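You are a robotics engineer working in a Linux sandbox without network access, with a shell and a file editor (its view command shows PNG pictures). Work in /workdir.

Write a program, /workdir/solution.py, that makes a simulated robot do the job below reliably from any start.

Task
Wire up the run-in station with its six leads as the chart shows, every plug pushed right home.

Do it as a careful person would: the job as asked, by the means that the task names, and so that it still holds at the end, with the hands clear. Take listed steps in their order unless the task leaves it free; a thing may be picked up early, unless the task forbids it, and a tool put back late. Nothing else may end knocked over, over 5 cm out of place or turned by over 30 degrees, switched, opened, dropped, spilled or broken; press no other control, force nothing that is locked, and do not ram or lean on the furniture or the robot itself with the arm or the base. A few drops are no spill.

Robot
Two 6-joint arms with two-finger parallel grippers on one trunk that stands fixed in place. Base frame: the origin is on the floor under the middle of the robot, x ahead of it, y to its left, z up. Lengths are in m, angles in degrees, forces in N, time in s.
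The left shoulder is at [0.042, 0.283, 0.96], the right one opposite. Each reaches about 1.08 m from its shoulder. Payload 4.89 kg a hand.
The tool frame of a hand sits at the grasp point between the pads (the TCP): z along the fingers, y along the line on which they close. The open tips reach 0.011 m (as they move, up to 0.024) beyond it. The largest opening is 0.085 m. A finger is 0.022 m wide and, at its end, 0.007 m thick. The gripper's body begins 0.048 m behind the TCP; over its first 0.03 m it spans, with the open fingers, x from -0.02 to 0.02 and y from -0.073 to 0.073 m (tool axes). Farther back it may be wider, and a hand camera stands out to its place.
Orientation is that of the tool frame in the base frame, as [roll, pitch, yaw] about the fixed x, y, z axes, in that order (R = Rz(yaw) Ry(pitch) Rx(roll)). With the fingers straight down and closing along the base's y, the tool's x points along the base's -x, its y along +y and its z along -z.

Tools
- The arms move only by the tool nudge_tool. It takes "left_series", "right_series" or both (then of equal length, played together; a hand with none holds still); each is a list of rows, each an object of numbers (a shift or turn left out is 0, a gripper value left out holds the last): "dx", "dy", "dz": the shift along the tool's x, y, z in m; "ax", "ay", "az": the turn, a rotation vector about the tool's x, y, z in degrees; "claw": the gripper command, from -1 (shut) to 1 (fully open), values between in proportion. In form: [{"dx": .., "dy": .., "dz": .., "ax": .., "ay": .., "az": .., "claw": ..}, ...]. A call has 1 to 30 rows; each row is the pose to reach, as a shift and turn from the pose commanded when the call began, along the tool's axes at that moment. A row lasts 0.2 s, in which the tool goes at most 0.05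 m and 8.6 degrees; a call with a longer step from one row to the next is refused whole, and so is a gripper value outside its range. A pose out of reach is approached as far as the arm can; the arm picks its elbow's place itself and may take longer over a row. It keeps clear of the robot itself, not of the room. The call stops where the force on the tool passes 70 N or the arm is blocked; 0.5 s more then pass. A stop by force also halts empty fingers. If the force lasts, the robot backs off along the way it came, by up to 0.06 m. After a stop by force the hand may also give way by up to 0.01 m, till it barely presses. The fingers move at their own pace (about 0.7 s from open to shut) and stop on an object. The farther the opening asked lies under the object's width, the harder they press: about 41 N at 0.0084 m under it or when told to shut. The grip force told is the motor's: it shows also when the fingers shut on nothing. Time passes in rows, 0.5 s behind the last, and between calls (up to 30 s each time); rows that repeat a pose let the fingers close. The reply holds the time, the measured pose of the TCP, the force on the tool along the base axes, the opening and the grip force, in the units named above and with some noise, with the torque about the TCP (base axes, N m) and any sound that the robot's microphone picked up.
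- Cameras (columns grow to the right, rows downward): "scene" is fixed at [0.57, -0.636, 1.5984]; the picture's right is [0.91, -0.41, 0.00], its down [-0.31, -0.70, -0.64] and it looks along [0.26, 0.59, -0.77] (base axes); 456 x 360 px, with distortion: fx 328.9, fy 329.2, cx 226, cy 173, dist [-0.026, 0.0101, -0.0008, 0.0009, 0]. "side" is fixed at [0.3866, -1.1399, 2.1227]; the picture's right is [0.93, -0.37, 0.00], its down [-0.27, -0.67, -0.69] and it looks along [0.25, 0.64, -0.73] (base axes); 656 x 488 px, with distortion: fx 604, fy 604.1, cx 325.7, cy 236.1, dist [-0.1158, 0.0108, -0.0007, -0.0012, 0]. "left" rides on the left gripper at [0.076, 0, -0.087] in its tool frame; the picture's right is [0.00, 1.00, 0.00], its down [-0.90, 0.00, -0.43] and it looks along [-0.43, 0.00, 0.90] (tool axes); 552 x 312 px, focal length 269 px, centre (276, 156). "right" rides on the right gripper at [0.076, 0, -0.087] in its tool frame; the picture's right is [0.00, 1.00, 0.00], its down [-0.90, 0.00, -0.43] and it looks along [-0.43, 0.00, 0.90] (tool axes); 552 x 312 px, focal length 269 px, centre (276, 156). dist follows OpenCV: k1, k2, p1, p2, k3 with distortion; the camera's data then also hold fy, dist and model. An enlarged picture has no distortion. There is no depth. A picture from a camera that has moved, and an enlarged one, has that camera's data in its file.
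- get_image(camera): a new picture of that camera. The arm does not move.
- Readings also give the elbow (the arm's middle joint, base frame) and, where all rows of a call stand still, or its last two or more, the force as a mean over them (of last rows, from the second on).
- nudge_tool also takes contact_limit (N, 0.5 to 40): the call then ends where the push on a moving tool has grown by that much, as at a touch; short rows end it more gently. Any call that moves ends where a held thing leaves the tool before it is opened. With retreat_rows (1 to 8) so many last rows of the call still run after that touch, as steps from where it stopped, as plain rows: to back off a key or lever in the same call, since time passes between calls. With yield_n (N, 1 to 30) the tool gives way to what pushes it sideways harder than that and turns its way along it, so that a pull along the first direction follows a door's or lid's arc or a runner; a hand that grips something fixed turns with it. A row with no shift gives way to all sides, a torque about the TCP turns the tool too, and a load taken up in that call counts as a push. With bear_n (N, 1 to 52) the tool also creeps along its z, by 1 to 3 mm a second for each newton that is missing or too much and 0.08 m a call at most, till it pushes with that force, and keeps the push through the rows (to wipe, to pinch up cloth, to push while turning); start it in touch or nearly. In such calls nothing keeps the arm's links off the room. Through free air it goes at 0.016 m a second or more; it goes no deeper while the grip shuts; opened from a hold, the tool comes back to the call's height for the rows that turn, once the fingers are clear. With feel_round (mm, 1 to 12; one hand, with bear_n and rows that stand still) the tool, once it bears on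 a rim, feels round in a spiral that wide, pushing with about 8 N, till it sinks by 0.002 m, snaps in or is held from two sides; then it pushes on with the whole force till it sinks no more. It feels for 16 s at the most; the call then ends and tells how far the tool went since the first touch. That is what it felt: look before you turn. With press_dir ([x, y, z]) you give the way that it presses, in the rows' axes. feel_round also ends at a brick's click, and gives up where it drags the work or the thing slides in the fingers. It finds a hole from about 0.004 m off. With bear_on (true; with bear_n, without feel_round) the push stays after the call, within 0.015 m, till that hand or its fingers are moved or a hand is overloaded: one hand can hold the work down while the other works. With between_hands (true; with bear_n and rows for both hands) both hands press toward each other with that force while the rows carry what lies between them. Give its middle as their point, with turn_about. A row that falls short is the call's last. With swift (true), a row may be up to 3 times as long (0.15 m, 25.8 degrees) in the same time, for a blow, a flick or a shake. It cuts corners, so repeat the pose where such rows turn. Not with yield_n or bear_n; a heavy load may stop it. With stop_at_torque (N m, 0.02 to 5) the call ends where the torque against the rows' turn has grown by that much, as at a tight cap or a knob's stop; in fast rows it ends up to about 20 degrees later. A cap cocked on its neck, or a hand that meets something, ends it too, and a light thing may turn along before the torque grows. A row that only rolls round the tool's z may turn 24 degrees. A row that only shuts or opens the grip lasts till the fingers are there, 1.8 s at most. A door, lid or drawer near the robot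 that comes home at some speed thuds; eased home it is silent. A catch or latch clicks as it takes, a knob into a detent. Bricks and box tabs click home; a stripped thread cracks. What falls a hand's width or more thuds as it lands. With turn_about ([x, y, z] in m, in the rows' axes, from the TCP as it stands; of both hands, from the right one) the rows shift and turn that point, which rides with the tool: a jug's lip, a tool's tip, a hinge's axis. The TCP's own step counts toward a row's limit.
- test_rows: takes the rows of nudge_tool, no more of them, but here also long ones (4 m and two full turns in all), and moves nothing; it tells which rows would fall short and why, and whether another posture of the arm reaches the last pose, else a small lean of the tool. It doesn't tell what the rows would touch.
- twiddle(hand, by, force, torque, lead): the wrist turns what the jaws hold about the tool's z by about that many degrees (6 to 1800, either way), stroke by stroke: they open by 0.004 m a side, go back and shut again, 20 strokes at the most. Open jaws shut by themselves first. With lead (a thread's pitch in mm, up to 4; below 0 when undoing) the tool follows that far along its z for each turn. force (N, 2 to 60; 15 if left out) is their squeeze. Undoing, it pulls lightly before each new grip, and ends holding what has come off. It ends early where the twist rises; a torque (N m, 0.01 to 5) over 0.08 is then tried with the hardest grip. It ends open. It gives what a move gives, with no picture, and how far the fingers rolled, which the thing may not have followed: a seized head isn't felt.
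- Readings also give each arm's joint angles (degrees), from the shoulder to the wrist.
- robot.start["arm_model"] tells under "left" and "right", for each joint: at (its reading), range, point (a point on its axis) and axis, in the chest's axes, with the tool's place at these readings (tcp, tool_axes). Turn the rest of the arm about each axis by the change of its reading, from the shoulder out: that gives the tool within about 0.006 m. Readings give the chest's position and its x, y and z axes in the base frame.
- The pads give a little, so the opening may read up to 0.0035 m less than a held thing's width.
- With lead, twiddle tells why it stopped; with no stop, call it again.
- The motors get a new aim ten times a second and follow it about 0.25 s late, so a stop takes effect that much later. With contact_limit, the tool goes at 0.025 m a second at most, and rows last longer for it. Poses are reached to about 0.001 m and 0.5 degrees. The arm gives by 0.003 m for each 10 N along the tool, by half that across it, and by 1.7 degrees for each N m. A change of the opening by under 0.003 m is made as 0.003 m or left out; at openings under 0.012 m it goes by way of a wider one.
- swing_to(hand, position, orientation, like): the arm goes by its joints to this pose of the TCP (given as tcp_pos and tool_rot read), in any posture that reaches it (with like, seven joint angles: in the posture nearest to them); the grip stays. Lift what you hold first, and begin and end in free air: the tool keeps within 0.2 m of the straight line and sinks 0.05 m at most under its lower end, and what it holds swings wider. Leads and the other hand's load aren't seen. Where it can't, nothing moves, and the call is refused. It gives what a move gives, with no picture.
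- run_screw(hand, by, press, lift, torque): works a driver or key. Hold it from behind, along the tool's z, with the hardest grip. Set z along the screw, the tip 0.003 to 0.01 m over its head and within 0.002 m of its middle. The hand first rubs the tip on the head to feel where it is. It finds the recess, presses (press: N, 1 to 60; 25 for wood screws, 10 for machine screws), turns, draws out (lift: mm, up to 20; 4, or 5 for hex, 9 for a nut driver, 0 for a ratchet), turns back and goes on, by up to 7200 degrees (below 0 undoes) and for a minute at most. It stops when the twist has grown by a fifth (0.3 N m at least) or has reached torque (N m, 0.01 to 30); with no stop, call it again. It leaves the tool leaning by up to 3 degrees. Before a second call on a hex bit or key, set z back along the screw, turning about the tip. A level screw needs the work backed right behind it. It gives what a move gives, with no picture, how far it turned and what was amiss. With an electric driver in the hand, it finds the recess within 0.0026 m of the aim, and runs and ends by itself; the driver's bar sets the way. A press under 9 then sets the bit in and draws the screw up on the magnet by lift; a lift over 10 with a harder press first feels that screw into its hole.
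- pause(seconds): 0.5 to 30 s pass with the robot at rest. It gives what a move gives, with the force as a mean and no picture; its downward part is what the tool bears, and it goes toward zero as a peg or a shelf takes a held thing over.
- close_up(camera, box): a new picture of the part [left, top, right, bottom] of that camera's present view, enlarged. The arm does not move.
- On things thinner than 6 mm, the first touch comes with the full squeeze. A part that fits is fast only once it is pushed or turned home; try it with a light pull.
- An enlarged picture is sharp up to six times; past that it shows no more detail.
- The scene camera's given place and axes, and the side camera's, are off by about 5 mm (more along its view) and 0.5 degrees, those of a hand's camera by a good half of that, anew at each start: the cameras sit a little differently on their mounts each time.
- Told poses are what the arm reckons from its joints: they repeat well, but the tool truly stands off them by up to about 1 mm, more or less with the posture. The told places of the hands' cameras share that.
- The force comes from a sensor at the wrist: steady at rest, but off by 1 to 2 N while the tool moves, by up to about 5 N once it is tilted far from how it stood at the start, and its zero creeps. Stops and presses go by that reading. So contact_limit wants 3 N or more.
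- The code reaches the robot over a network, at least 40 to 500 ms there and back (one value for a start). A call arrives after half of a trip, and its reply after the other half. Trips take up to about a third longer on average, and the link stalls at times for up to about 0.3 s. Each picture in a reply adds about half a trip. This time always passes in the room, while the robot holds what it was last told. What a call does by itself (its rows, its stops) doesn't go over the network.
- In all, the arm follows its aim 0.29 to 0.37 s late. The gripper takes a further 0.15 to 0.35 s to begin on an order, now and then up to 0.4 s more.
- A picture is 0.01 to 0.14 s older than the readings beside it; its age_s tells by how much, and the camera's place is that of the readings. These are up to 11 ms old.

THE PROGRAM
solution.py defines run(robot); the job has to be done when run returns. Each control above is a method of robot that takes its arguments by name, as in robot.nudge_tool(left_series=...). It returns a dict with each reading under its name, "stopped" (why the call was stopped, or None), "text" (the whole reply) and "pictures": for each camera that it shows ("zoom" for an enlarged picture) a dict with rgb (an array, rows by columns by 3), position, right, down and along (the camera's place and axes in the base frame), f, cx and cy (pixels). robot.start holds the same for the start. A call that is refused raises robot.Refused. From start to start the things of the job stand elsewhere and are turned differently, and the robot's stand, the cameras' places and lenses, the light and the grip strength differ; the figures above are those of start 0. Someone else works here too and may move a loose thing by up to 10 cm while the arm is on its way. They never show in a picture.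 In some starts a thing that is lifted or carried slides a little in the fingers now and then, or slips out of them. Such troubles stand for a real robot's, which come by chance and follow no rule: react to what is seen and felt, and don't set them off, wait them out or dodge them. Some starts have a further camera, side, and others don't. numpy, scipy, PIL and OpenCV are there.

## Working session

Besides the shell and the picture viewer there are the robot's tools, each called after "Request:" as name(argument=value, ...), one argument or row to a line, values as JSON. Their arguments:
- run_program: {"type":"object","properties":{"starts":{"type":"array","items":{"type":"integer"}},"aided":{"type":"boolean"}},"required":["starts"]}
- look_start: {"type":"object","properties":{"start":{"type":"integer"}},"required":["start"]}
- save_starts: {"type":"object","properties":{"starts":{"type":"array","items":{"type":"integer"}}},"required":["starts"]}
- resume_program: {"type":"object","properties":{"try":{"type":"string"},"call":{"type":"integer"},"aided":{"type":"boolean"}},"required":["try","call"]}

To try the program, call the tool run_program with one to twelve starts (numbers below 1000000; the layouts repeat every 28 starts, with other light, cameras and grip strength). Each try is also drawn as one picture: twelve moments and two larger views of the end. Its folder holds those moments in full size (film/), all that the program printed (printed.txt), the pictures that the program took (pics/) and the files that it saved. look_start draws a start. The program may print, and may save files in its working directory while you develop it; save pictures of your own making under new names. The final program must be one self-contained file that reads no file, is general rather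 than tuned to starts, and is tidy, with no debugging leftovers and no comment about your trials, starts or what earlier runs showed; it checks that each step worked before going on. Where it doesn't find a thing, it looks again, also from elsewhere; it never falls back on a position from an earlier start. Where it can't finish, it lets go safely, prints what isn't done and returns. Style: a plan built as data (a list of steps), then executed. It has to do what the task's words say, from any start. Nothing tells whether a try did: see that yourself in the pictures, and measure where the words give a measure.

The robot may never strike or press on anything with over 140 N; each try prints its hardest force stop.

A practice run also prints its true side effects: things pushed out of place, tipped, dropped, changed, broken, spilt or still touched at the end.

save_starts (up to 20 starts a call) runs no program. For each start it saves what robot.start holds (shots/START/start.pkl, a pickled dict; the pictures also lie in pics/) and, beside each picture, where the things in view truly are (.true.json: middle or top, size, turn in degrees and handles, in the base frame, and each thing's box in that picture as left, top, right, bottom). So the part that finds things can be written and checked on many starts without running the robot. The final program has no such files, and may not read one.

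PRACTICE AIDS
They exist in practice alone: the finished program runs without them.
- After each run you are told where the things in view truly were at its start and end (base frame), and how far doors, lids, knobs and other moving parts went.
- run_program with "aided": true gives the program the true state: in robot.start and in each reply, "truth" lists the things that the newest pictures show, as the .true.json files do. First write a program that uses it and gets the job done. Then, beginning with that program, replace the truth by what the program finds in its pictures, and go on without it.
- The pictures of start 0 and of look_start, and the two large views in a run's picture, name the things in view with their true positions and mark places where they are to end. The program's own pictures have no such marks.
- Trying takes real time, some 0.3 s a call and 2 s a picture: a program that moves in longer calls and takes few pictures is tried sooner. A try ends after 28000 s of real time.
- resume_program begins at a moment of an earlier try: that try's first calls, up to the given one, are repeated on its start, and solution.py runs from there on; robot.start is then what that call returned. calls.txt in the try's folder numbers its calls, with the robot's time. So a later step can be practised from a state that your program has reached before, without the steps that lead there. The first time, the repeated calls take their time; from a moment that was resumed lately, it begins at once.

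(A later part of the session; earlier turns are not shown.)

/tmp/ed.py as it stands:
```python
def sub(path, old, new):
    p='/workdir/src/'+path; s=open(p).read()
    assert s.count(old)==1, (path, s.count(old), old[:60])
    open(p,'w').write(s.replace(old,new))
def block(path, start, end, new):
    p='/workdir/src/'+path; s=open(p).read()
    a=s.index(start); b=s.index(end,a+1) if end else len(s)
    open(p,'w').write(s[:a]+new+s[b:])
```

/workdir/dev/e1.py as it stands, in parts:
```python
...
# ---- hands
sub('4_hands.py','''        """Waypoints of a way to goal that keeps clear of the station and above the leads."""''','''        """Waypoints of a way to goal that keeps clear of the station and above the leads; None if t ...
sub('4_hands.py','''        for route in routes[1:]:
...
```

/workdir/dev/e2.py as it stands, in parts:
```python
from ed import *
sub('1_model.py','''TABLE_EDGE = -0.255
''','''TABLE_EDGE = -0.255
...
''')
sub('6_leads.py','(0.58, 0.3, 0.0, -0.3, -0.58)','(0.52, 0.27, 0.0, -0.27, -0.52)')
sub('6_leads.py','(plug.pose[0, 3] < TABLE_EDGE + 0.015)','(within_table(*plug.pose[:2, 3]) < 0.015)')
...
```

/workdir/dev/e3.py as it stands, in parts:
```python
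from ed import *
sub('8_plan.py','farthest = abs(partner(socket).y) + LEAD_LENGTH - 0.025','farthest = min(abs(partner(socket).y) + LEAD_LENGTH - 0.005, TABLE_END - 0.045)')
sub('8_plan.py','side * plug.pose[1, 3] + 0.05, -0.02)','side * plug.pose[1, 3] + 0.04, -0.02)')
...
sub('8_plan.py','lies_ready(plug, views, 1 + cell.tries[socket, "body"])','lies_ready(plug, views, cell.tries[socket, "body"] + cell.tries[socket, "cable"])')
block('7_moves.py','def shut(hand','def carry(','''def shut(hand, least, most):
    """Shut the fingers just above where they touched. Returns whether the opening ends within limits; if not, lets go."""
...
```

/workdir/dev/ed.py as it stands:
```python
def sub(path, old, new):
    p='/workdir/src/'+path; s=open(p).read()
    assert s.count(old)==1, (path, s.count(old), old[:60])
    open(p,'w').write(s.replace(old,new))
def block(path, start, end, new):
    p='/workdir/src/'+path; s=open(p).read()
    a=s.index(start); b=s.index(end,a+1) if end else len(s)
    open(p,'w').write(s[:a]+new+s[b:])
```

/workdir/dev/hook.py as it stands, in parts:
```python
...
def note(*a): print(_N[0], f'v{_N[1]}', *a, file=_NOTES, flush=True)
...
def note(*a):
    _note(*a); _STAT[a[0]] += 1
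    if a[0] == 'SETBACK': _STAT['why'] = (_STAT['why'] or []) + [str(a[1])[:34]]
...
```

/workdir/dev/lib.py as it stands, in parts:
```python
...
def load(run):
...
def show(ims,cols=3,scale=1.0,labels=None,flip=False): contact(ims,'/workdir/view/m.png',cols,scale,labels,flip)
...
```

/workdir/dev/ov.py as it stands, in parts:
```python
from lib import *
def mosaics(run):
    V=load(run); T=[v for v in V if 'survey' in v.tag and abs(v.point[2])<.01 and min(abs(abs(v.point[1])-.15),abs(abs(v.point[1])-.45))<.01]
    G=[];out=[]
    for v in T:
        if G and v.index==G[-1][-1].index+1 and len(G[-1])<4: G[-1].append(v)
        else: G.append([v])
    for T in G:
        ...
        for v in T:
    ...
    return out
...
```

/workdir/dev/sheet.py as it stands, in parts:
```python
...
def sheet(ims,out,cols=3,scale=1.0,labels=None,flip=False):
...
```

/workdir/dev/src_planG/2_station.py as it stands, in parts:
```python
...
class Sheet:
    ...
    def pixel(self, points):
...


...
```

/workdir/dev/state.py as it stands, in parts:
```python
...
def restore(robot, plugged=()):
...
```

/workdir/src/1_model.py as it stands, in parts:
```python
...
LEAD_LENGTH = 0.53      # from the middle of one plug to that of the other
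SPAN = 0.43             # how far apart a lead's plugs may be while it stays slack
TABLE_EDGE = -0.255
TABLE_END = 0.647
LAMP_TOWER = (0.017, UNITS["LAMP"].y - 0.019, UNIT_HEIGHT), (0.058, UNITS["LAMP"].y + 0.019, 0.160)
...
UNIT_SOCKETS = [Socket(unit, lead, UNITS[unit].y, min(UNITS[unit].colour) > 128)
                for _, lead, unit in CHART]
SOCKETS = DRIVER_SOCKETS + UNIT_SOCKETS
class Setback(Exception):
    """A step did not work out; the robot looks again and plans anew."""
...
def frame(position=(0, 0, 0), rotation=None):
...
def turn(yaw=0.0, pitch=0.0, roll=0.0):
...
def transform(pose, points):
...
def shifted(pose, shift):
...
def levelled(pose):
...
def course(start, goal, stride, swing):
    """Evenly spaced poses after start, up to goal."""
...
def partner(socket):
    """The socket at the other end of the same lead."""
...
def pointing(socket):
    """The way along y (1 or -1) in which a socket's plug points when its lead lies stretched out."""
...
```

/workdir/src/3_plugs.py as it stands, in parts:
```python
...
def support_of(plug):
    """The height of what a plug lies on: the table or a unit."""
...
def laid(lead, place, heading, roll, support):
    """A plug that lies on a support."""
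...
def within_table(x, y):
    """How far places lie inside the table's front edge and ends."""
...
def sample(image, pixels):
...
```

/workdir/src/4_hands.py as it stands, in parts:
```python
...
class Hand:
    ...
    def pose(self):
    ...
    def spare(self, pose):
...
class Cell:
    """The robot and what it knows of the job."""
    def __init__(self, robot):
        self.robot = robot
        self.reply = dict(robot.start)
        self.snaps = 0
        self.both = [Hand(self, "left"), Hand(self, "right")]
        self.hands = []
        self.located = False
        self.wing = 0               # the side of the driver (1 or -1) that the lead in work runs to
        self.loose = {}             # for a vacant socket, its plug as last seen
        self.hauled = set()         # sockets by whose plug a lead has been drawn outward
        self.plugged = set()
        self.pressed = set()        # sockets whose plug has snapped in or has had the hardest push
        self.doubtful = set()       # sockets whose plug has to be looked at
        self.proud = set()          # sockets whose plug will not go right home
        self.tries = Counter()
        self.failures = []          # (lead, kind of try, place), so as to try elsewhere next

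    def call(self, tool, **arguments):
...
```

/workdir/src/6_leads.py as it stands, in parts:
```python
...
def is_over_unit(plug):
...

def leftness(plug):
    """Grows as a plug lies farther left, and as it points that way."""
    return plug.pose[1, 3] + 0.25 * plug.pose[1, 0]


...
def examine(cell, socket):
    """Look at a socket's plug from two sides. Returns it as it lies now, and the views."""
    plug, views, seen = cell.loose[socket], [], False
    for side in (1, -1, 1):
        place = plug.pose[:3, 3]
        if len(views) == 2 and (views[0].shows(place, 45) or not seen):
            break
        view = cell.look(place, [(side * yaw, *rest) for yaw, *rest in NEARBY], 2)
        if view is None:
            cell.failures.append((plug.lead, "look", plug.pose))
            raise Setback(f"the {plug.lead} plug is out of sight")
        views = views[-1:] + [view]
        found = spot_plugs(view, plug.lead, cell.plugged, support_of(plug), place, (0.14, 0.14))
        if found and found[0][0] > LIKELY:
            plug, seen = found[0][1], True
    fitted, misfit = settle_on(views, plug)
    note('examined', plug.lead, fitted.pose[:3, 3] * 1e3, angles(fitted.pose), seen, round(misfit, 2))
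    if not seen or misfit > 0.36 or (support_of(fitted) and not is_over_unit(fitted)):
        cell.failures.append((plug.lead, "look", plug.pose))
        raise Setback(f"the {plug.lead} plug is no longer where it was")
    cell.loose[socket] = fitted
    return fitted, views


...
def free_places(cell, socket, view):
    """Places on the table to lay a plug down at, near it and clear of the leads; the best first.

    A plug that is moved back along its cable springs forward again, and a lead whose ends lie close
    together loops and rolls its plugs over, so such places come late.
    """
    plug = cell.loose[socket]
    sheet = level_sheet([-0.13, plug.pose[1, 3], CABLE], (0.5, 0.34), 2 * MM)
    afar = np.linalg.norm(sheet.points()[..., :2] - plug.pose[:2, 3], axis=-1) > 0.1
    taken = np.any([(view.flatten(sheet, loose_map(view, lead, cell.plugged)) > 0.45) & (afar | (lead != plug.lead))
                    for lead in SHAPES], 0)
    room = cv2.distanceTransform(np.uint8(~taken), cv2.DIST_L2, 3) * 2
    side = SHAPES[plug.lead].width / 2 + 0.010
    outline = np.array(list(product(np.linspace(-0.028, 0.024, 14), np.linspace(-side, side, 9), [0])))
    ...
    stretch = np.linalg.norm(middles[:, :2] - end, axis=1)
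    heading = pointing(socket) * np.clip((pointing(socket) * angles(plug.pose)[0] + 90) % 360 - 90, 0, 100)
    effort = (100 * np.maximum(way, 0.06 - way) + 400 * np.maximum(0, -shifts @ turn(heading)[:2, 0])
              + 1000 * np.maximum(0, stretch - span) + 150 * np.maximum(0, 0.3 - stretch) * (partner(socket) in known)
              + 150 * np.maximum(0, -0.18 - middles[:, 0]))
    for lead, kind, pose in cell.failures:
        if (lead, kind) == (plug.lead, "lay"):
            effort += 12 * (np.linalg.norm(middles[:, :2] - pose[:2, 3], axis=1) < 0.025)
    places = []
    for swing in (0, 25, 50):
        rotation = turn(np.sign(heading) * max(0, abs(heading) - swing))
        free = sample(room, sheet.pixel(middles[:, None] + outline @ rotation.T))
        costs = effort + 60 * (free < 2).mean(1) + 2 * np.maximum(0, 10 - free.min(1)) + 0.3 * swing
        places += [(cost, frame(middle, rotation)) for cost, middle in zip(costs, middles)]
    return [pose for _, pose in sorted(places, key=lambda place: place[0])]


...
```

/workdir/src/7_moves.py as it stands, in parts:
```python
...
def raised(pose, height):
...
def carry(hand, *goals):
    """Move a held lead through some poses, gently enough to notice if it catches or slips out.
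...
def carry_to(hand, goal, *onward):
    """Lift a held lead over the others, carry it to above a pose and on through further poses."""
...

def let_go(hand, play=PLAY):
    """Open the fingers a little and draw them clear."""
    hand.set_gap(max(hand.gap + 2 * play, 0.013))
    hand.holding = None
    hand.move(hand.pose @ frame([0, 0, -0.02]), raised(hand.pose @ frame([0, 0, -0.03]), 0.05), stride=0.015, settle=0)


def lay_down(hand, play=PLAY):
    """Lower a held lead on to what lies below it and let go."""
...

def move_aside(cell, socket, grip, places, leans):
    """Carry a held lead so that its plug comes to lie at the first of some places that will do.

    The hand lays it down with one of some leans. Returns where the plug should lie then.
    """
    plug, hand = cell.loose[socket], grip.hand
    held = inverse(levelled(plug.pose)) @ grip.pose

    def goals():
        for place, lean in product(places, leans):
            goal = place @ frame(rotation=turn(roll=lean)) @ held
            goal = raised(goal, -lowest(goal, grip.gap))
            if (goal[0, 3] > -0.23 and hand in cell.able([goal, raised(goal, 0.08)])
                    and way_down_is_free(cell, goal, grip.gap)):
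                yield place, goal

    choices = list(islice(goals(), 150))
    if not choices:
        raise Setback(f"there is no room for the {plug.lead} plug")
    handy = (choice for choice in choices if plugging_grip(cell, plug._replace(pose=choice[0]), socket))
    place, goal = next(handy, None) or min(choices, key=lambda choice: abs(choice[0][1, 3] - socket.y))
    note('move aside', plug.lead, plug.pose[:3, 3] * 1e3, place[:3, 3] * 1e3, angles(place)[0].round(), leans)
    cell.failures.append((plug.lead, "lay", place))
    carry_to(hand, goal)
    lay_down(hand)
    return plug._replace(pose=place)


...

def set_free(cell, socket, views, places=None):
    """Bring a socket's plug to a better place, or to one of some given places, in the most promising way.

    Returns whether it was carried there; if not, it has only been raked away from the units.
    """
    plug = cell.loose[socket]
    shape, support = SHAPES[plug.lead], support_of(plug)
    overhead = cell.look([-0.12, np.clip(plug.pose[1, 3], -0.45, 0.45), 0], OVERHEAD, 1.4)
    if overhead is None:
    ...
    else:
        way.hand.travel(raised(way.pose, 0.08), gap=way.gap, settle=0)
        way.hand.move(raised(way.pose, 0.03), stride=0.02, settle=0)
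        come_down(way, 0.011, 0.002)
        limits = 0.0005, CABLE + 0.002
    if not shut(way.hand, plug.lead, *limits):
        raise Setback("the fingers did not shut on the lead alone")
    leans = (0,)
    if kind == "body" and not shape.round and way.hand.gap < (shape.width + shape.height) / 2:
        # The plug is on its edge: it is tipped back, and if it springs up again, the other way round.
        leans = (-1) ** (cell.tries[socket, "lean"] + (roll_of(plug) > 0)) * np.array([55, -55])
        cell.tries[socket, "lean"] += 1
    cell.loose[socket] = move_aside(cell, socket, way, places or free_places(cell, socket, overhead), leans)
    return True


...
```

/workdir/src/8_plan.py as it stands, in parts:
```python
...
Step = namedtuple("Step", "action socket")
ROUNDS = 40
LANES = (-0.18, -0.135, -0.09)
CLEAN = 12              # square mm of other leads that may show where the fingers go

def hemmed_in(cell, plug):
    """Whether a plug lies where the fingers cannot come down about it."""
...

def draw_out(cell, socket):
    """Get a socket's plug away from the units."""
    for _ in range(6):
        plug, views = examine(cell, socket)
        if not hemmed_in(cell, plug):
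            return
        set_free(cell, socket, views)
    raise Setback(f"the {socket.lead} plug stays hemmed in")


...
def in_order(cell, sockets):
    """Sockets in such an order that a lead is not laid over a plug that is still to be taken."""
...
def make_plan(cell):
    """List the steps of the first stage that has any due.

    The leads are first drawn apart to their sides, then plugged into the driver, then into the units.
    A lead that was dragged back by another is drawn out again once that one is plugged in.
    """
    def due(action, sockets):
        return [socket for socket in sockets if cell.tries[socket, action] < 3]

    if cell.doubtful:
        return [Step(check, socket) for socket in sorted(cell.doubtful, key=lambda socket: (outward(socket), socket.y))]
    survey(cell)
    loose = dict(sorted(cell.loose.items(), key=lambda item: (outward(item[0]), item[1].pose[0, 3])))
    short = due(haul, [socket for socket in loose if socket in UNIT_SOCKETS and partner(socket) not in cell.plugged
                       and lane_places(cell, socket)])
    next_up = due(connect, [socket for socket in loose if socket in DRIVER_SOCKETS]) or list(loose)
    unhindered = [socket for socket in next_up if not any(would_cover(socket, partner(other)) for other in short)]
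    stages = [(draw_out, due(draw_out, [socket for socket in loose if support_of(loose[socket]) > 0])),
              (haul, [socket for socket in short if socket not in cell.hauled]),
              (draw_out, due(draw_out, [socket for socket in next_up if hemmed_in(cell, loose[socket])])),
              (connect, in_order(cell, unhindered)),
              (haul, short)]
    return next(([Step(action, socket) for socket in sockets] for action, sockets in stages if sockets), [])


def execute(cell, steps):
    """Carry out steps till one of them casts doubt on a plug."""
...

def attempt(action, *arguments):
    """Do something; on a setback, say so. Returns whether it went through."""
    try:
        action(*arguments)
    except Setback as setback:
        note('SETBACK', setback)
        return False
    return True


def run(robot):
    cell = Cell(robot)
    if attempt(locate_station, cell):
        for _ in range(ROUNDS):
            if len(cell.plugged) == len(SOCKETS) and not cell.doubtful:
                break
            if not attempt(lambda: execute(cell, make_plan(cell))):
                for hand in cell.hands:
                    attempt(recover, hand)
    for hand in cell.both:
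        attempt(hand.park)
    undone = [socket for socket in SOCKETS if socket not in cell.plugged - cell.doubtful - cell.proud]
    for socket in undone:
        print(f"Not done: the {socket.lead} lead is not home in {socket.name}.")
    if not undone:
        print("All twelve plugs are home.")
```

```bash
cd /workdir/dev; cat > /tmp/e.py <<'E'
from ed import *
sub('6_leads.py','''    places = []
    for swing in (0, 25, 50):
        rotation = turn(np.sign(heading) * max(0, abs(heading) - swing))
        free = sample(room, sheet.pixel(middles[:, None] + outline @ rotation.T))
        costs = effort + 60 * (free < 2).mean(1) + 2 * np.maximum(0, 10 - free.min(1)) + 0.3 * swing
''','''    places = []
    for yaw in {90, *(max(0, abs(heading) - swing) for swing in (0, 25, 50))}:
        rotation = turn(pointing(socket) * yaw)
        free = sample(room, sheet.pixel(middles[:, None] + outline @ rotation.T))
        overhang = np.maximum(0, TABLE_EDGE + 0.06 - middles[:, 0] + BOW * rotation[0, 0])
        costs = (effort + 60 * (free < 2).mean(1) + 2 * np.maximum(0, 10 - free.min(1)) + 0.2 * abs(yaw - abs(heading))
                 + overhang * (200 if partner(socket) in cell.plugged else 600))
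''')
sub('6_leads.py','''    A plug that is moved back along its cable springs forward again, and a lead whose ends lie close
    together loops and rolls its plugs over, so such places come late.
''','''    Places come late at which the plug would spring forward again (back along its cable), the lead would
    loop and roll it over (near its other end), or the cable would bow out over the table's edge.
''')
sub('1_model.py','''TABLE_EDGE = -0.255
''','''BOW = 0.19              # how far behind a plug its cable bows out before it has turned aside
TABLE_EDGE = -0.255
''')
sub('6_leads.py','''    if not seen or misfit > 0.36 or (support_of(fitted) and not is_over_unit(fitted)):
        cell.failures.append((plug.lead, "look", plug.pose))
        raise Setback(f"the {plug.lead} plug is no longer where it was")
''','''    if not seen or misfit > 0.36 or (support_of(fitted) and not is_over_unit(fitted)):
        cell.failures.append((plug.lead, "look", plug.pose))
        raise Setback(f"the {plug.lead} plug is no longer where it was")
    if points_off_table(fitted) and not points_off_table(cell.loose[socket]) and partner(socket) not in cell.plugged:
        raise Setback(f"the {plug.lead} lead may have slid over the table's edge")
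''')
sub('6_leads.py','''def leftness(''','''def points_off_table(plug):
    """Whether a lead that ran straight on from its plug would hang well over the table's edge."""
    return within_table(*transform(levelled(plug.pose), [-LEAD_LENGTH, 0, 0])[:2]) < -0.2


def leftness(''')
sub('8_plan.py','''def draw_out(''','''def retrieve(cell, socket):
    """Draw a lead that hangs over the table's edge up again, along the table."""
    plug, views = examine(cell, socket)
    y = plug.pose[1, 3]
    cell.wing = -np.sign(y)
    set_free(cell, socket, views, [laid(plug.lead, (LANES[-1], y + cell.wing * way), cell.wing * 90, 0, 0).pose
                                   for way in np.arange(LEAD_LENGTH, 0.1, -0.02)])


def draw_out(''')
block('8_plan.py','    stages = [(draw_out','    return next(([Step','''    hanging = [socket for socket in loose if partner(socket) not in cell.plugged | set(loose)
               and points_off_table(loose[socket])]
    hemmed = [socket for socket in (unhindered if cell.plugged else next_up) if hemmed_in(cell, loose[socket])]
    stages = [(retrieve, due(retrieve, hanging)),
              (draw_out, due(draw_out, [socket for socket in loose if support_of(loose[socket]) > 0])),
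              (haul, [socket for socket in short if socket not in cell.hauled]),
              (draw_out, due(draw_out, hemmed)),
              (connect, in_order(cell, unhindered)),
              (haul, short)]
''')
E
python /tmp/e.py; python state.py 022_start155 > /tmp/r.py; cat >> /tmp/r.py <<'E'
def locate_station(cell):
    c = restore(cell.robot, ("DRIVER POWER", "DRIVER SCAN", "DRIVER OUT 2"))
    for h, g in zip(cell.both, c.both):
        h.station, h.mount, h.tones = g.station, g.mount, g.tones
        if g in c.hands: cell.hands.append(h)
    cell.located = True; cell.plugged = c.plugged; cell.pressed = c.pressed; cell.hauled = set(UNIT_SOCKETS)
E
cd ..; ./build.sh /tmp/r.py; sed -n 455,464p runs/022_start155/calls.txt | cut -c1-150
```

```text
455 1060.1 s nudge_tool
456 1063.6 s nudge_tool
457 1068.2 s nudge_tool
458 1068.5 s close_up
459 1072.8 s nudge_tool
460 1073.1 s close_up
461 1078.3 s nudge_tool
462 1078.6 s close_up
463 1081.8 s nudge_tool
464 1082.0 s close_up
```

Request:
resume_program(
  try="runs/022_start155",
  call=456,
)

```text
start 155: the program ran to its end; ended at 3019 s after 949 calls; force stops 0; side effects: run yellow lead a on the floor; run yellow lead b on the floor; picture: runs/023_start155/film.png
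truly, at the start (base frame, m): black station lead middle [0.669, 0.173, 0.743]; black lead plug middle [0.661, 0.438, 0.746], turned 2.0 degrees; black lead plug middle [0.675, -0.091, 0.746], turned -178.0 degrees; white station lead middle [0.782, 0.04, 0.744]; white lead plug middle [0.84, 0.293, 0.744], turned 2.0 degrees; white lead plug middle [0.728, -0.215, 0.745], turned 167.0 degrees; blue station lead middle [0.858, -0.116, 0.743]; blue lead plug middle [0.869, 0.15, 0.745], turned -2.0 degrees; blue lead plug middle [0.847, -0.381, 0.745], turned 178.0 degrees; red station lead middle [0.821, 0.117, 0.744]; red lead plug middle [0.779, 0.379, 0.745], turned 7.0 degrees; red lead plug middle [0.83, -0.146, 0.745], turned 172.0 degrees; green station lead middle [0.752, -0.043, 0.743]; green lead plug middle [0.763, 0.225, 0.745], turned -2.0 degrees; green lead plug middle [0.748, -0.31, 0.745], turned 178.0 degrees; yellow station lead middle [0.795, -0.182, 0.743]
truly, at the end (base frame, m): black station lead middle [0.752, 0.287, 0.756]; black lead plug middle [0.874, 0.435, 0.774], turned -90.0 degrees; black lead plug middle [0.874, 0.145, 0.774], turned -90.0 degrees; white station lead middle [0.75, 0.244, 0.757]; white lead plug middle [0.874, 0.335, 0.774], turned -90.0 degrees; white lead plug middle [0.874, 0.107, 0.774], turned -89.0 degrees; blue station lead middle [0.742, -0.032, 0.756]; blue lead plug middle [0.874, 0.069, 0.774], turned -90.0 degrees; blue lead plug middle [0.874, -0.133, 0.774], turned -90.0 degrees; red station lead middle [0.748, 0.139, 0.753]; red lead plug middle [0.874, 0.233, 0.774], turned -91.0 degrees; red lead plug middle [0.874, 0.031, 0.774], turned -90.0 degrees; green station lead middle [0.744, -0.126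, 0.754]; green lead plug middle [0.877, -0.007, 0.774], turned -90.0 degrees; green lead plug middle [0.877, -0.23, 0.774], turned -90.0 degrees; yellow station lead middle [0.566, -0.013, 0.004]
Not done: the yellow lead is not home in DRIVER NET.
Not done: the yellow lead is not home in NETWORK.
t 3019 snaps 7 {'move aside': 6}
```

```bash
cd /workdir/runs; head -60 023_start155/notes.txt | grep -vE "survey (black|white|blue|red|green)" | cut -c1-150; grep -E "carry|lay_down|let_go" 023_start155/moves.txt | head -14 | cut -c1-170; cd ../dev;  python ov.py 023_start155:"range(4)"
```

```text
28 v12 survey yellow [[-170, 128, 6, -7]]
28 v12 STEP retrieve DRIVER NET 1116.5
33 v14 examined yellow [-171.2  127.8    8.8] [-5.1  1.6 89.2] True 0.12
36 v15 ways [(2, 'body'), (7, 'body'), (11, 'body'), (12, 'body'), (17, 'body')]
40 v16 hover yellow [-0.6 -0.4  0.1 -0.  -0.  -0.4] 0.09
42 v16 touch 0.0 11.7
44 v16 closed 12.9 29.6
44 v16 move aside yellow [-171.8  127.7    8.4] [ -90.  -402.2    6. ] -90.0 [-55  55]
78 v28 survey yellow [[-97, -377, 6, -38]]
78 v28 STEP retrieve NETWORK 1247.0
83 v30 examined yellow [ -97.2 -378.    11. ] [-34.   10.7  84.8] True 0.15
85 v31 ways [(6, 'body'), (7, 'body'), (9, 'body'), (12, 'body'), (16, 'body')]
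88 v32 hover yellow [-1.1  0.3 -0.2  0.   0.   0.4] 0.11
90 v32 touch 3.6 14.6
92 v32 closed 12.9 29.4
92 v32 move aside yellow [ -97.9 -377.2   11.4] [-90. 152.   6.] 90.0 [-55  55]
126 v44 survey yellow [[-87, 133, 6, 30]]
126 v44 STEP retrieve DRIVER NET 1366.5
130 v46 examined yellow [-91.1 134.8  12.3] [25.6 14.6 90.8] True 0.13
132 v47 ways [(2, 'body'), (2, 'body'), (7, 'body'), (9, 'body'), (12, 'body')]
135 v48 hover yellow [-0.4 -0.5 -0.  -0.  -0.  -1.4] 0.12
137 v48 touch -0.6 14.4
139 v48 closed 12.9 29.6
139 v48 move aside yellow [-91.6 134.6  11.9] [ -90.  -315.2    6. ] -90.0 [-55  55]
173 v60 survey yellow []
173 v60 STEP haul LAMP 1481.2
177 v62 examined green [-122.7 -346.7    6. ] [-91.7  -1.1   0. ] True 0.15
179 v63 ways [(17, 'body'), (20, 'body'), (20, 'body'), (22, 'body'), (27, 'body')]
182 v64 hover green [ 0.3  0.   0.  -0.   0.   0.2] 0.07
184 v64 touch 3.8 5.2
186 v64 closed 10.9 29.5
186 v64 move aside green [-122.7 -347.     6. ] [-180.  -575.     5.2] -90.0 (0,)
220 v76 survey yellow []
220 v76 STEP connect DRIVER LAMP 1583.4
225 v78 examined green [-130.8  -48.7    6.4] [84.4 -1.8 -0. ] True 0.09
45 1161.8 r carry<carry_to [-169.4  127.9   98.5] [-5.2  0.3  0.1] F [-0.   1.6 -1.4] g 12.9 29.6
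46 1184.5 r carry<carry_to [-102.  -405.5  101.4] [-89.9   0.   55.2] F [-1.3  0.9 -0.5] g 13.3 29.6
47 1188.1 r touch_down<lay_down [-102.1 -405.5   39.6] [-89.9   0.1  55.2] F [-1.4  0.4 -0.2] g 12.9 29.6
48 1190.8 r touch_down<lay_down [-102.3 -405.5   28.1] [-89.9   0.1  55.2] F [-0.9  0.4  1.2] g 12.9 30.0 stopped in row 10 (right hand): the force on the tool changed by
49 1192.2 r lay_down<move_aside [-102.4 -405.7   30.7] [-89.9   0.1  55.2] F [-1.3  0.5 -0.5] g 12.9 29.8
50 1194.3 r set_gap<let_go [-102.4 -405.7   30.8] [-89.9   0.1  55.2] F [-1.   0.4 -0.7] g 17.8 0.2
51 1196.5 r let_go<lay_down [-127.2 -405.1   97.7] [-89.9   0.1  55.2] F [-1.   0.2 -0.7] g 17.8 0.0
93 1280.0 r carry<carry_to [ -95.3 -378.4   98.7] [-34.1   0.1   0.1] F [-0.5  1.3 -1.5] g 12.9 30.3
94 1302.5 r carry<carry_to [-100.7  154.9  100.1] [ 90.1   0.1 -55. ] F [-1.1 -0.3 -0.5] g 13.3 29.6
95 1306.1 r touch_down<lay_down [-100.8  154.8   39.7] [ 90.1   0.1 -55. ] F [-1.3  0.4 -0.2] g 12.9 29.8
96 1309.2 r touch_down<lay_down [-101.   154.7   24.6] [ 90.1   0.2 -55. ] F [-0.7  0.2  0.8] g 12.9 29.5 stopped in row 11 (right hand): the force on the tool changed by
97 1310.6 r lay_down<move_aside [-101.1  154.8   27.4] [ 90.1   0.2 -55. ] F [-1.3  0.2 -0.4] g 12.9 30.1
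98 1312.8 r set_gap<let_go [-101.1  154.9   27.5] [ 90.1   0.2 -55. ] F [-1.  -0.  -0.3] g 17.8 0.0
99 1315.0 r let_go<lay_down [-125.6  154.6   94.6] [ 90.1   0.2 -55. ] F [-1.   0.4 -0.7] g 17.8 0.3
```

View /workdir/view/m.png

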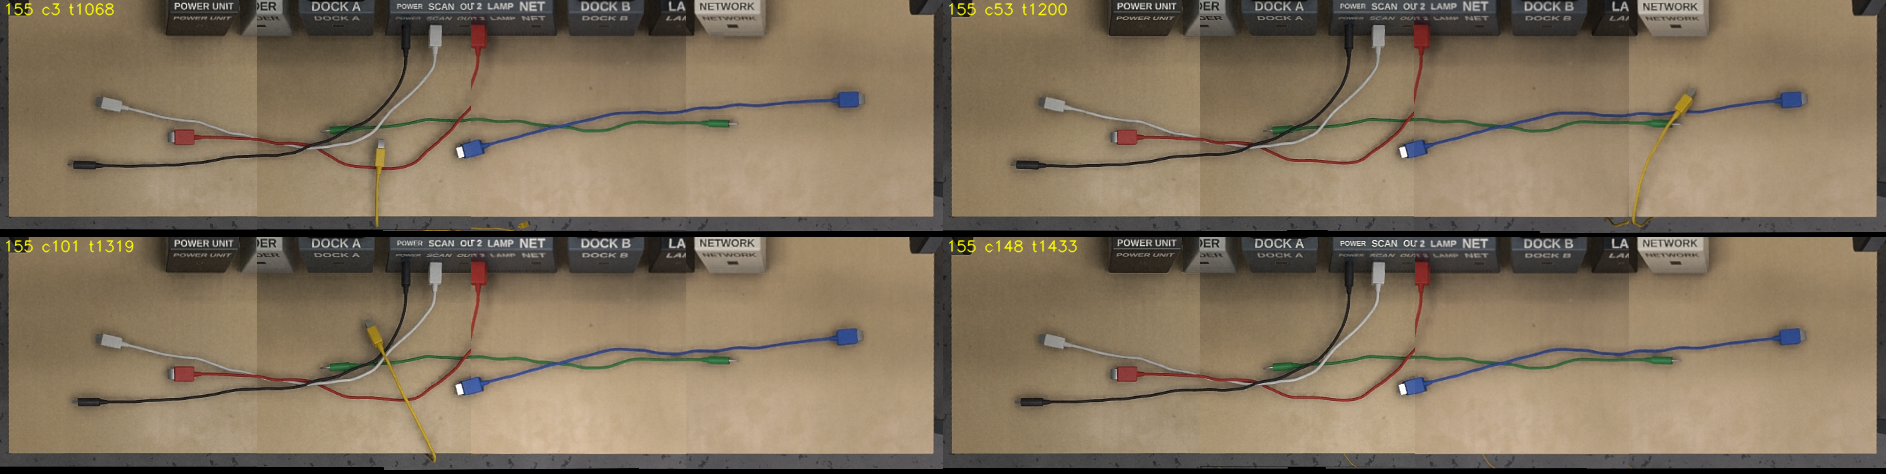

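```bash
cd /workdir/dev; cat > /tmp/e.py <<'E'
from ed import *
sub('7_moves.py','''def let_go(hand''','''def hoist_to(hand, goal):
    """Lift a held lead till it hangs free over the table, and pay it out on the way down to above a pose."""
    start, back = hand.pose, np.sign(hand.pose[1, 3] - goal[1, 3])
    for way, tilt in product((0.45, 0.35, 0.25, 0.15), (45, 75)):
        top = frame(goal[:3, 3] + [-0.03, back * way, LEAD_LENGTH + 0.03], turn(pitch=-tilt) @ start[:3, :3])
        if all(hand.spare(pose) > 0.005 for pose in course(start, top, 0.05, 8) + course(top, goal, 0.05, 8)):
            carry(hand, raised(start, 0.08), top)
            hand.cell.call("pause", seconds=3)
            carry(hand, raised(goal, 0.1))
            return
    raise Setback(f"the {hand.holding} lead cannot be lifted far enough")


def let_go(hand''')
sub('7_moves.py','def move_aside(cell, socket, grip, places, leans):','def move_aside(cell, socket, grip, places, leans, bring):')
sub('7_moves.py','''    carry_to(hand, goal)
    lay_down(hand)''','''    bring(hand, goal)
    lay_down(hand)''')
sub('7_moves.py','def set_free(cell, socket, views, places=None):','def set_free(cell, socket, views, places=None, bring=carry_to):')
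sub('7_moves.py','free_places(cell, socket, overhead), leans)','free_places(cell, socket, overhead), leans, bring)')
block('8_plan.py','def retrieve(','def draw_out(','''def retrieve(cell, socket):
    """Lift a lead that hangs over the table's edge, and lay it out along the table."""
    plug, views = examine(cell, socket)
    cell.wing = -np.sign(plug.pose[1, 3])
    places = [laid(plug.lead, (LANES[-1], cell.wing * far), cell.wing * 90, 0, 0).pose
              for far in np.arange(0.45, 0, -0.02)]
    set_free(cell, socket, views, places, hoist_to)


''')
E
python /tmp/e.py; cat >> /tmp/r.py <<'E'
ROUNDS = 2
E
cd ..; ./build.sh /tmp/r.py
```

```text
(no output)
```

Request:
resume_program(
  try="runs/022_start155",
  call=456,
)

```text
start 155: the program ran to its end; ended at 1379 s after 107 calls; force stops 0; side effects: none; picture: runs/024_start155/film.png
truly, at the start (base frame, m): black station lead middle [0.669, 0.173, 0.743]; black lead plug middle [0.661, 0.438, 0.746], turned 2.0 degrees; black lead plug middle [0.675, -0.091, 0.746], turned -178.0 degrees; white station lead middle [0.782, 0.04, 0.744]; white lead plug middle [0.84, 0.293, 0.744], turned 2.0 degrees; white lead plug middle [0.728, -0.215, 0.745], turned 167.0 degrees; blue station lead middle [0.858, -0.116, 0.743]; blue lead plug middle [0.869, 0.15, 0.745], turned -2.0 degrees; blue lead plug middle [0.847, -0.381, 0.745], turned 178.0 degrees; red station lead middle [0.821, 0.117, 0.744]; red lead plug middle [0.779, 0.379, 0.745], turned 7.0 degrees; red lead plug middle [0.83, -0.146, 0.745], turned 172.0 degrees; green station lead middle [0.752, -0.043, 0.743]; green lead plug middle [0.763, 0.225, 0.745], turned -2.0 degrees; green lead plug middle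 [0.748, -0.31, 0.745], turned 178.0 degrees; yellow station lead middle [0.795, -0.182, 0.743]
truly, at the end (base frame, m): black station lead middle [0.741, 0.333, 0.75]; black lead plug middle [0.707, 0.59, 0.746], turned -2.0 degrees; black lead plug middle [0.874, 0.145, 0.774], turned -90.0 degrees; white station lead middle [0.766, 0.299, 0.752]; white lead plug middle [0.792, 0.552, 0.744], turned -13.0 degrees; white lead plug middle [0.874, 0.107, 0.775], turned -91.0 degrees; blue station lead middle [0.777, -0.213, 0.743]; blue lead plug middle [0.73, 0.048, 0.745], turned 15.0 degrees; blue lead plug middle [0.799, -0.477, 0.745], turned -178.0 degrees; red station lead middle [0.749, 0.197, 0.748]; red lead plug middle [0.746, 0.451, 0.745], turned -1.0 degrees; red lead plug middle [0.874, 0.031, 0.774], turned -90.0 degrees; green station lead middle [0.765, -0.032, 0.743]; green lead plug middle [0.756, 0.236, 0.746], turned 4.0 degrees; green lead plug middle [0.766, -0.299, 0.746], turned 179.0 degrees; yellow station lead middle [0.686, -0.183, 0.744]
Not done: the blue lead is not home in DRIVER OUT 1.
Not done: the green lead is not home in DRIVER LAMP.
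Not done: the yellow lead is not home in DRIVER NET.
Not done: the black lead is not home in POWER UNIT.
Not done: the white lead is not home in READER.
Not done: the blue lead is not home in DOCK B.
Not done: the red lead is not home in DOCK A.
Not done: the green lead is not home in LAMP.
Not done: the yellow lead is not home in NETWORK.
t 1379 snaps 0 {'move aside': 2, 'SETBACK': 1}
```

```bash
cd /workdir/runs; cat 024_start155/notes.txt | grep -vE "survey (black|white|blue|red|green)" | cut -c1-150; grep -E "carry|lay_down|let_go|recover" 024_start155/moves.txt | head -14 | cut -c1-170; cd ../dev;  python ov.py 024_start155:"range(4)"
```

```text
28 v12 survey yellow [[-170, 128, 6, -7]]
28 v12 STEP retrieve DRIVER NET 1115.4
33 v14 examined yellow [-171.2  127.7    8.9] [-5.1  1.5 89. ] True 0.13
36 v15 ways [(2, 'body'), (7, 'body'), (12, 'body'), (13, 'body'), (19, 'body')]
40 v16 hover yellow [-0.3 -0.3  0.2  0.  -0.  -0.4] 0.09
42 v16 touch 0.2 11.7
44 v16 closed 13.3 29.6
44 v16 move aside yellow [-171.6  127.6    8.6] [ -90. -450.    6.] -90.0 (0,)
46 v16 SETBACK the yellow lead could not be carried all the way
82 v28 survey yellow [[-135, 39, 6, 0]]
82 v28 STEP retrieve DRIVER NET 1267.2
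87 v30 examined yellow [-136.3   38.7   10.1] [-0.5 -2.2 89.6] True 0.16
90 v31 ways [(6, 'body'), (8, 'body'), (13, 'body'), (16, 'body'), (20, 'body')]
94 v32 hover yellow [-0.2 -0.4  0.1 -0.   0.  -0.1] 0.1
96 v32 touch 3.9 12.5
98 v32 closed 13.3 29.6
98 v32 move aside yellow [-136.4   38.7    9.7] [ -90. -450.    6.] -90.0 (0,)
45 1179.2 r carry<hoist_to [-127.7   20.8  494.3] [ -6.3 -37.1   3.9] F [-0.7  1.3 -0.8] g 12.9 29.2 stopped in row 18 (right hand): the force on the tool changed by as m
46 1180.9 r carry<hoist_to [-131.1   30.1  493.2] [ -6.3 -37.    3.8] F [-0.7  0.8 -1. ] g 12.9 29.7
47 1182.3 r recover<attempt [-131.1   30.   493.2] [ -6.3 -37.    3.9] F [-0.8  0.7 -1. ] g 12.9 30.1
48 1189.2 r touch_down<lay_down [-130.5   29.8  344.3] [ -6.3 -37.    3.8] F [-1.   1.3 -0.4] g 12.9 29.6
49 1196.2 r touch_down<lay_down [-130.3   30.1  195.1] [ -6.3 -37.    3.8] F [-1.1  1.2 -0.2] g 12.9 29.5
50 1203.2 r touch_down<lay_down [-130.8   30.1   45.6] [ -6.3 -37.    3.8] F [-0.9  1.1 -0.7] g 12.9 29.9
51 1204.4 r touch_down<lay_down [-130.7   30.    40.6] [ -6.3 -37.    3.9] F [-0.8  1.1 -0.8] g 12.9 29.6
52 1206.6 r touch_down<lay_down [-130.4   30.    34.5] [ -6.3 -36.9   3.9] F [-0.7  0.8  2.1] g 12.9 30.0 stopped in row 7 (right hand): the force on the tool changed by 
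53 1208.0 r lay_down<recover [-130.7   29.9   35.6] [ -6.3 -36.9   3.8] F [-0.5  1.3  0.3] g 12.9 29.7
54 1210.2 r set_gap<let_go [-130.6   29.9   35.4] [ -6.3 -36.9   3.8] F [-0.6  1.2 -0.3] g 32.9 0.2
55 1212.3 r let_go<lay_down [-149.6   30.4  109.4] [ -6.3 -36.9   3.8] F [-0.9  0.5 -0.8] g 32.9 0.1
99 1331.9 r carry<hoist_to [-121.3    3.4  583.6] [ -0.7 -44.7   0.7] F [-0.5  0.7 -1.5] g 12.9 29.8
101 1362.6 r carry<hoist_to [ -91.1 -448.3  124.8] [-90.1   0.1   0. ] F [ 0.2  1.4 -0.4] g 13.3 29.8
102 1367.2 r touch_down<lay_down [ -90.3 -448.3   38.3] [-90.1   0.1   0. ] F [0.1 1.1 0. ] g 12.9 29.6
```

View /workdir/runs/024_start155/film.png

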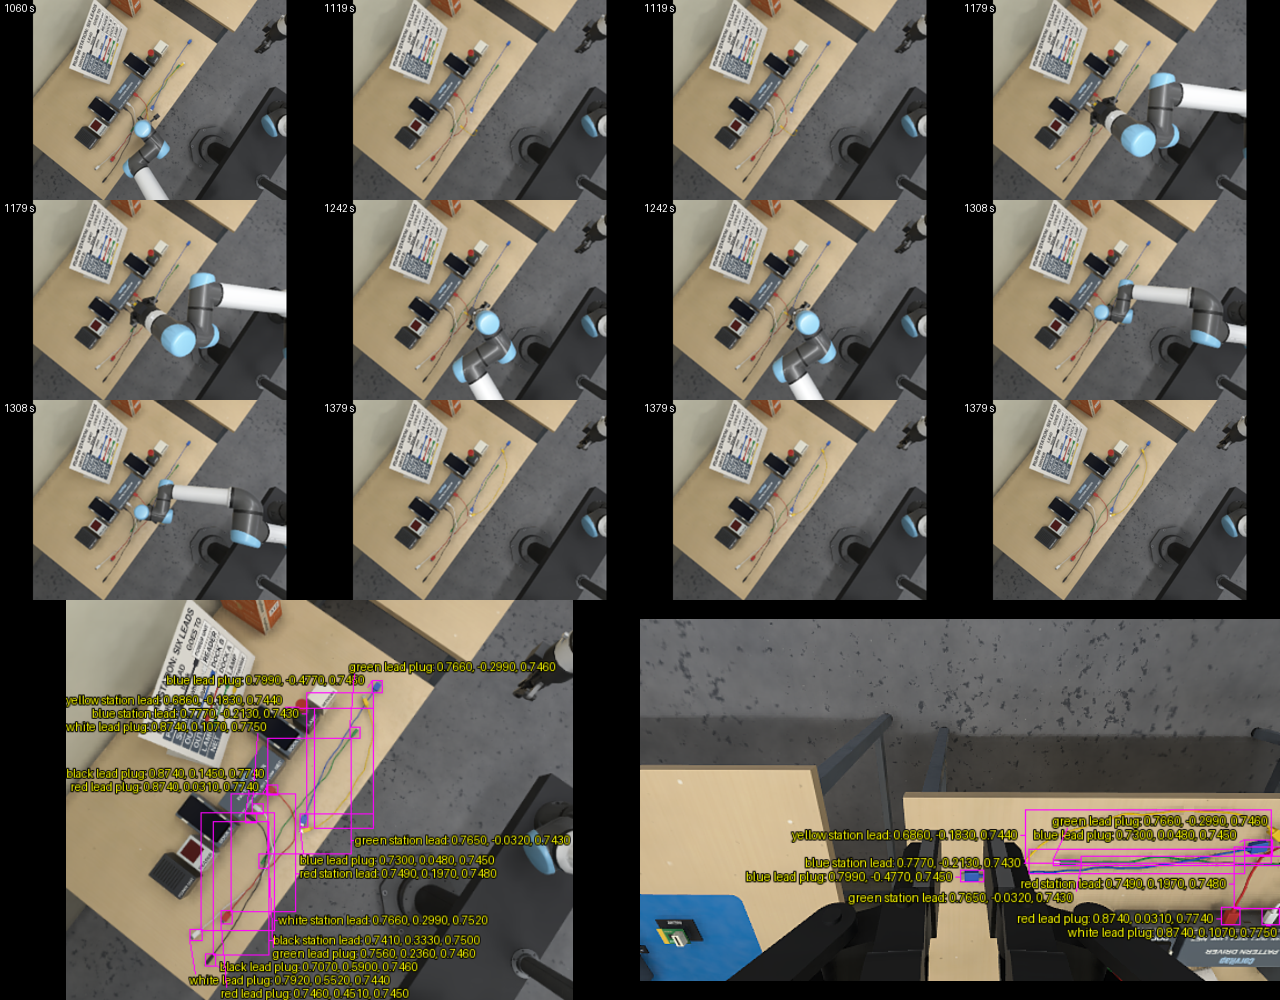

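```bash
cd /workdir/dev; cat > /tmp/e.py <<'E'
from ed import *
block('7_moves.py','def hoist_to(','def let_go(','''def hoist_to(hand, goal):
    """Lift a held lead till it hangs free, bring it in over the table and pay it out down to above a pose."""
    start, back = hand.pose, np.sign(hand.pose[1, 3] - goal[1, 3])
    for way, tilt in product((0.45, 0.35, 0.25, 0.15), (45, 75)):
        top = frame(goal[:3, 3] + [0, back * way, LEAD_LENGTH + 0.03], turn(pitch=-tilt) @ start[:3, :3])
        brink = shifted(top, [TABLE_EDGE - top[0, 3], 0, 0])
        poses = course(start, brink, 0.05, 8) + course(top, goal, 0.05, 8) + [top]
        if all(hand.spare(pose) > 0.005 for pose in poses):
            carry(hand, raised(start, 0.08), brink, top)
            hand.cell.call("pause", seconds=3)
            carry(hand, raised(goal, 0.1))
            return
    raise Setback(f"the {hand.holding} lead cannot be lifted far enough")


''')
sub('7_moves.py','way.hand.gap < (shape.width + shape.height) / 2:','way.hand.gap < 0.7 * shape.width + 0.3 * shape.height:')
E
python /tmp/e.py; cd ..; ./build.sh /tmp/r.py; cd dev; cat > t24.py <<'E'
from lib import *
ims=[]
for r in ('022_start145','022_start163'):
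    v=load(r)[0]; ims.append(cv2.resize(v.rgb,None,fx=1.6,fy=1.6,interpolation=cv2.INTER_CUBIC))
im=cv2.imread('/workdir/start0/pics/000_side.png')[...,::-1]
ims.append(cv2.resize(im[40:280,250:560],None,fx=2.5,fy=2.5,interpolation=cv2.INTER_CUBIC))
show(ims[1:],2,1,None,True)
E
python t24.py; ls /workdir/view /workdir/runs/00[1-3]*/ | head -40
```

```text
/workdir/view:
0_left.png
0_right.png
0_scene.png
0_side.png
m.png
m1.png
sides0.png
sides1.png
sides2.pngls: cannot access '/workdir/runs/00[1-3]*/': No such file or directory
```

View /workdir/view/m.png

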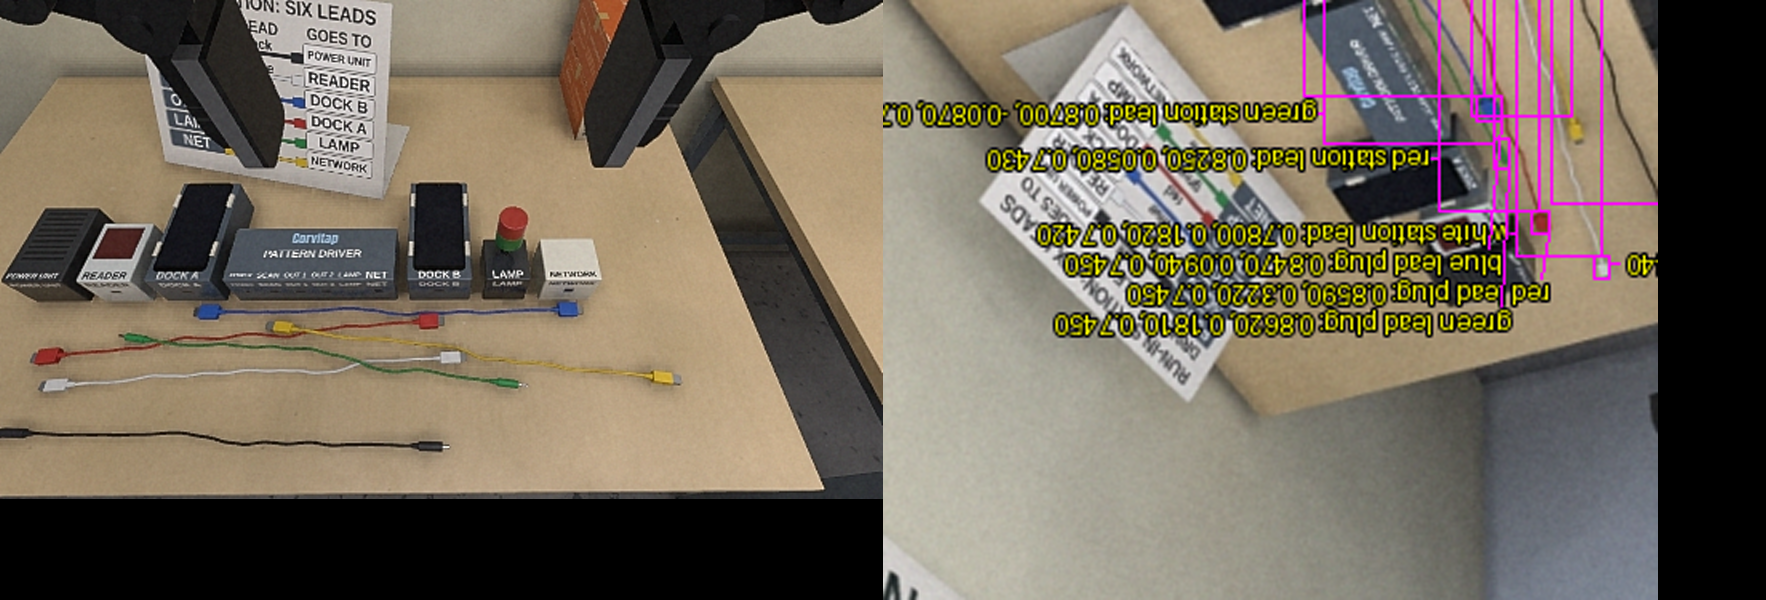

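Request:
resume_program(
  try="runs/022_start155",
  call=456,
)

```text
start 155: the program ran to its end; ended at 1357 s after 103 calls; force stops 0; side effects: none; picture: runs/025_start155/film.png
truly, at the start (base frame, m): black station lead middle [0.669, 0.173, 0.743]; black lead plug middle [0.661, 0.438, 0.746], turned 2.0 degrees; black lead plug middle [0.675, -0.091, 0.746], turned -178.0 degrees; white station lead middle [0.782, 0.04, 0.744]; white lead plug middle [0.84, 0.293, 0.744], turned 2.0 degrees; white lead plug middle [0.728, -0.215, 0.745], turned 167.0 degrees; blue station lead middle [0.858, -0.116, 0.743]; blue lead plug middle [0.869, 0.15, 0.745], turned -2.0 degrees; blue lead plug middle [0.847, -0.381, 0.745], turned 178.0 degrees; red station lead middle [0.821, 0.117, 0.744]; red lead plug middle [0.779, 0.379, 0.745], turned 7.0 degrees; red lead plug middle [0.83, -0.146, 0.745], turned 172.0 degrees; green station lead middle [0.752, -0.043, 0.743]; green lead plug middle [0.763, 0.225, 0.745], turned -2.0 degrees; green lead plug middle [0.748, -0.31, 0.745], turned 178.0 degrees; yellow station lead middle [0.795, -0.182, 0.743]
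truly, at the end (base frame, m): black station lead middle [0.74, 0.333, 0.75]; black lead plug middle [0.707, 0.59, 0.746], turned -2.0 degrees; black lead plug middle [0.874, 0.145, 0.774], turned -90.0 degrees; white station lead middle [0.766, 0.299, 0.753]; white lead plug middle [0.792, 0.553, 0.744], turned -13.0 degrees; white lead plug middle [0.874, 0.107, 0.775], turned -91.0 degrees; blue station lead middle [0.776, -0.211, 0.744]; blue lead plug middle [0.729, 0.049, 0.745], turned 14.0 degrees; blue lead plug middle [0.798, -0.475, 0.745], turned -177.0 degrees; red station lead middle [0.747, 0.199, 0.749]; red lead plug middle [0.746, 0.451, 0.745], turned 0.0 degrees; red lead plug middle [0.874, 0.031, 0.774], turned -90.0 degrees; green station lead middle [0.73, -0.265, 0.743]; green lead plug middle [0.795, -0.006, 0.745], turned -13.0 degrees; green lead plug middle [0.707, -0.527, 0.746], turned -175.0 degrees; yellow station lead middle [0.722, -0.277, 0.744]
Not done: the blue lead is not home in DRIVER OUT 1.
Not done: the green lead is not home in DRIVER LAMP.
Not done: the yellow lead is not home in DRIVER NET.
Not done: the black lead is not home in POWER UNIT.
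Not done: the white lead is not home in READER.
Not done: the blue lead is not home in DOCK B.
Not done: the red lead is not home in DOCK A.
Not done: the green lead is not home in LAMP.
Not done: the yellow lead is not home in NETWORK.
t 1357 snaps 0 {'move aside': 3}
```

```bash
cd /workdir/dev; cat > /tmp/e.py <<'E'
from ed import *
block('8_plan.py','def attempt(','    undone =','''def attempt(action, *arguments):
    """Do something. Returns whether it went through without a setback."""
    try:
        action(*arguments)
    except Setback as setback:
        note('SETBACK', setback)
        return False
    return True


def do_round(cell):
    """Plan and execute one stage. If nothing is found to do, the next search starts with an open mind."""
    steps = make_plan(cell)
    if not steps:
        cell.idle += 1
        cell.failures.clear()
    execute(cell, steps)


def run(robot):
    cell = Cell(robot)
    if attempt(locate_station, cell):
        for _ in range(ROUNDS):
            if (len(cell.plugged) == len(SOCKETS) and not cell.doubtful) or cell.idle == SEARCHES:
                break
            if not attempt(do_round, cell):
                for hand in cell.hands:
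                    attempt(recover, hand)
    for hand in cell.both:
        attempt(hand.park)
''')
sub('8_plan.py','''ROUNDS = 40
''','''ROUNDS = 40
SEARCHES = 3            # rounds that may go by with nothing found to do
''')
sub('4_hands.py','''        self.tries = Counter()
''','''        self.idle = 0
        self.tries = Counter()
''')
E
python /tmp/e.py; cd ..; ./build.sh; cp -r src dev/src_planH
```

```text
(no output)
```

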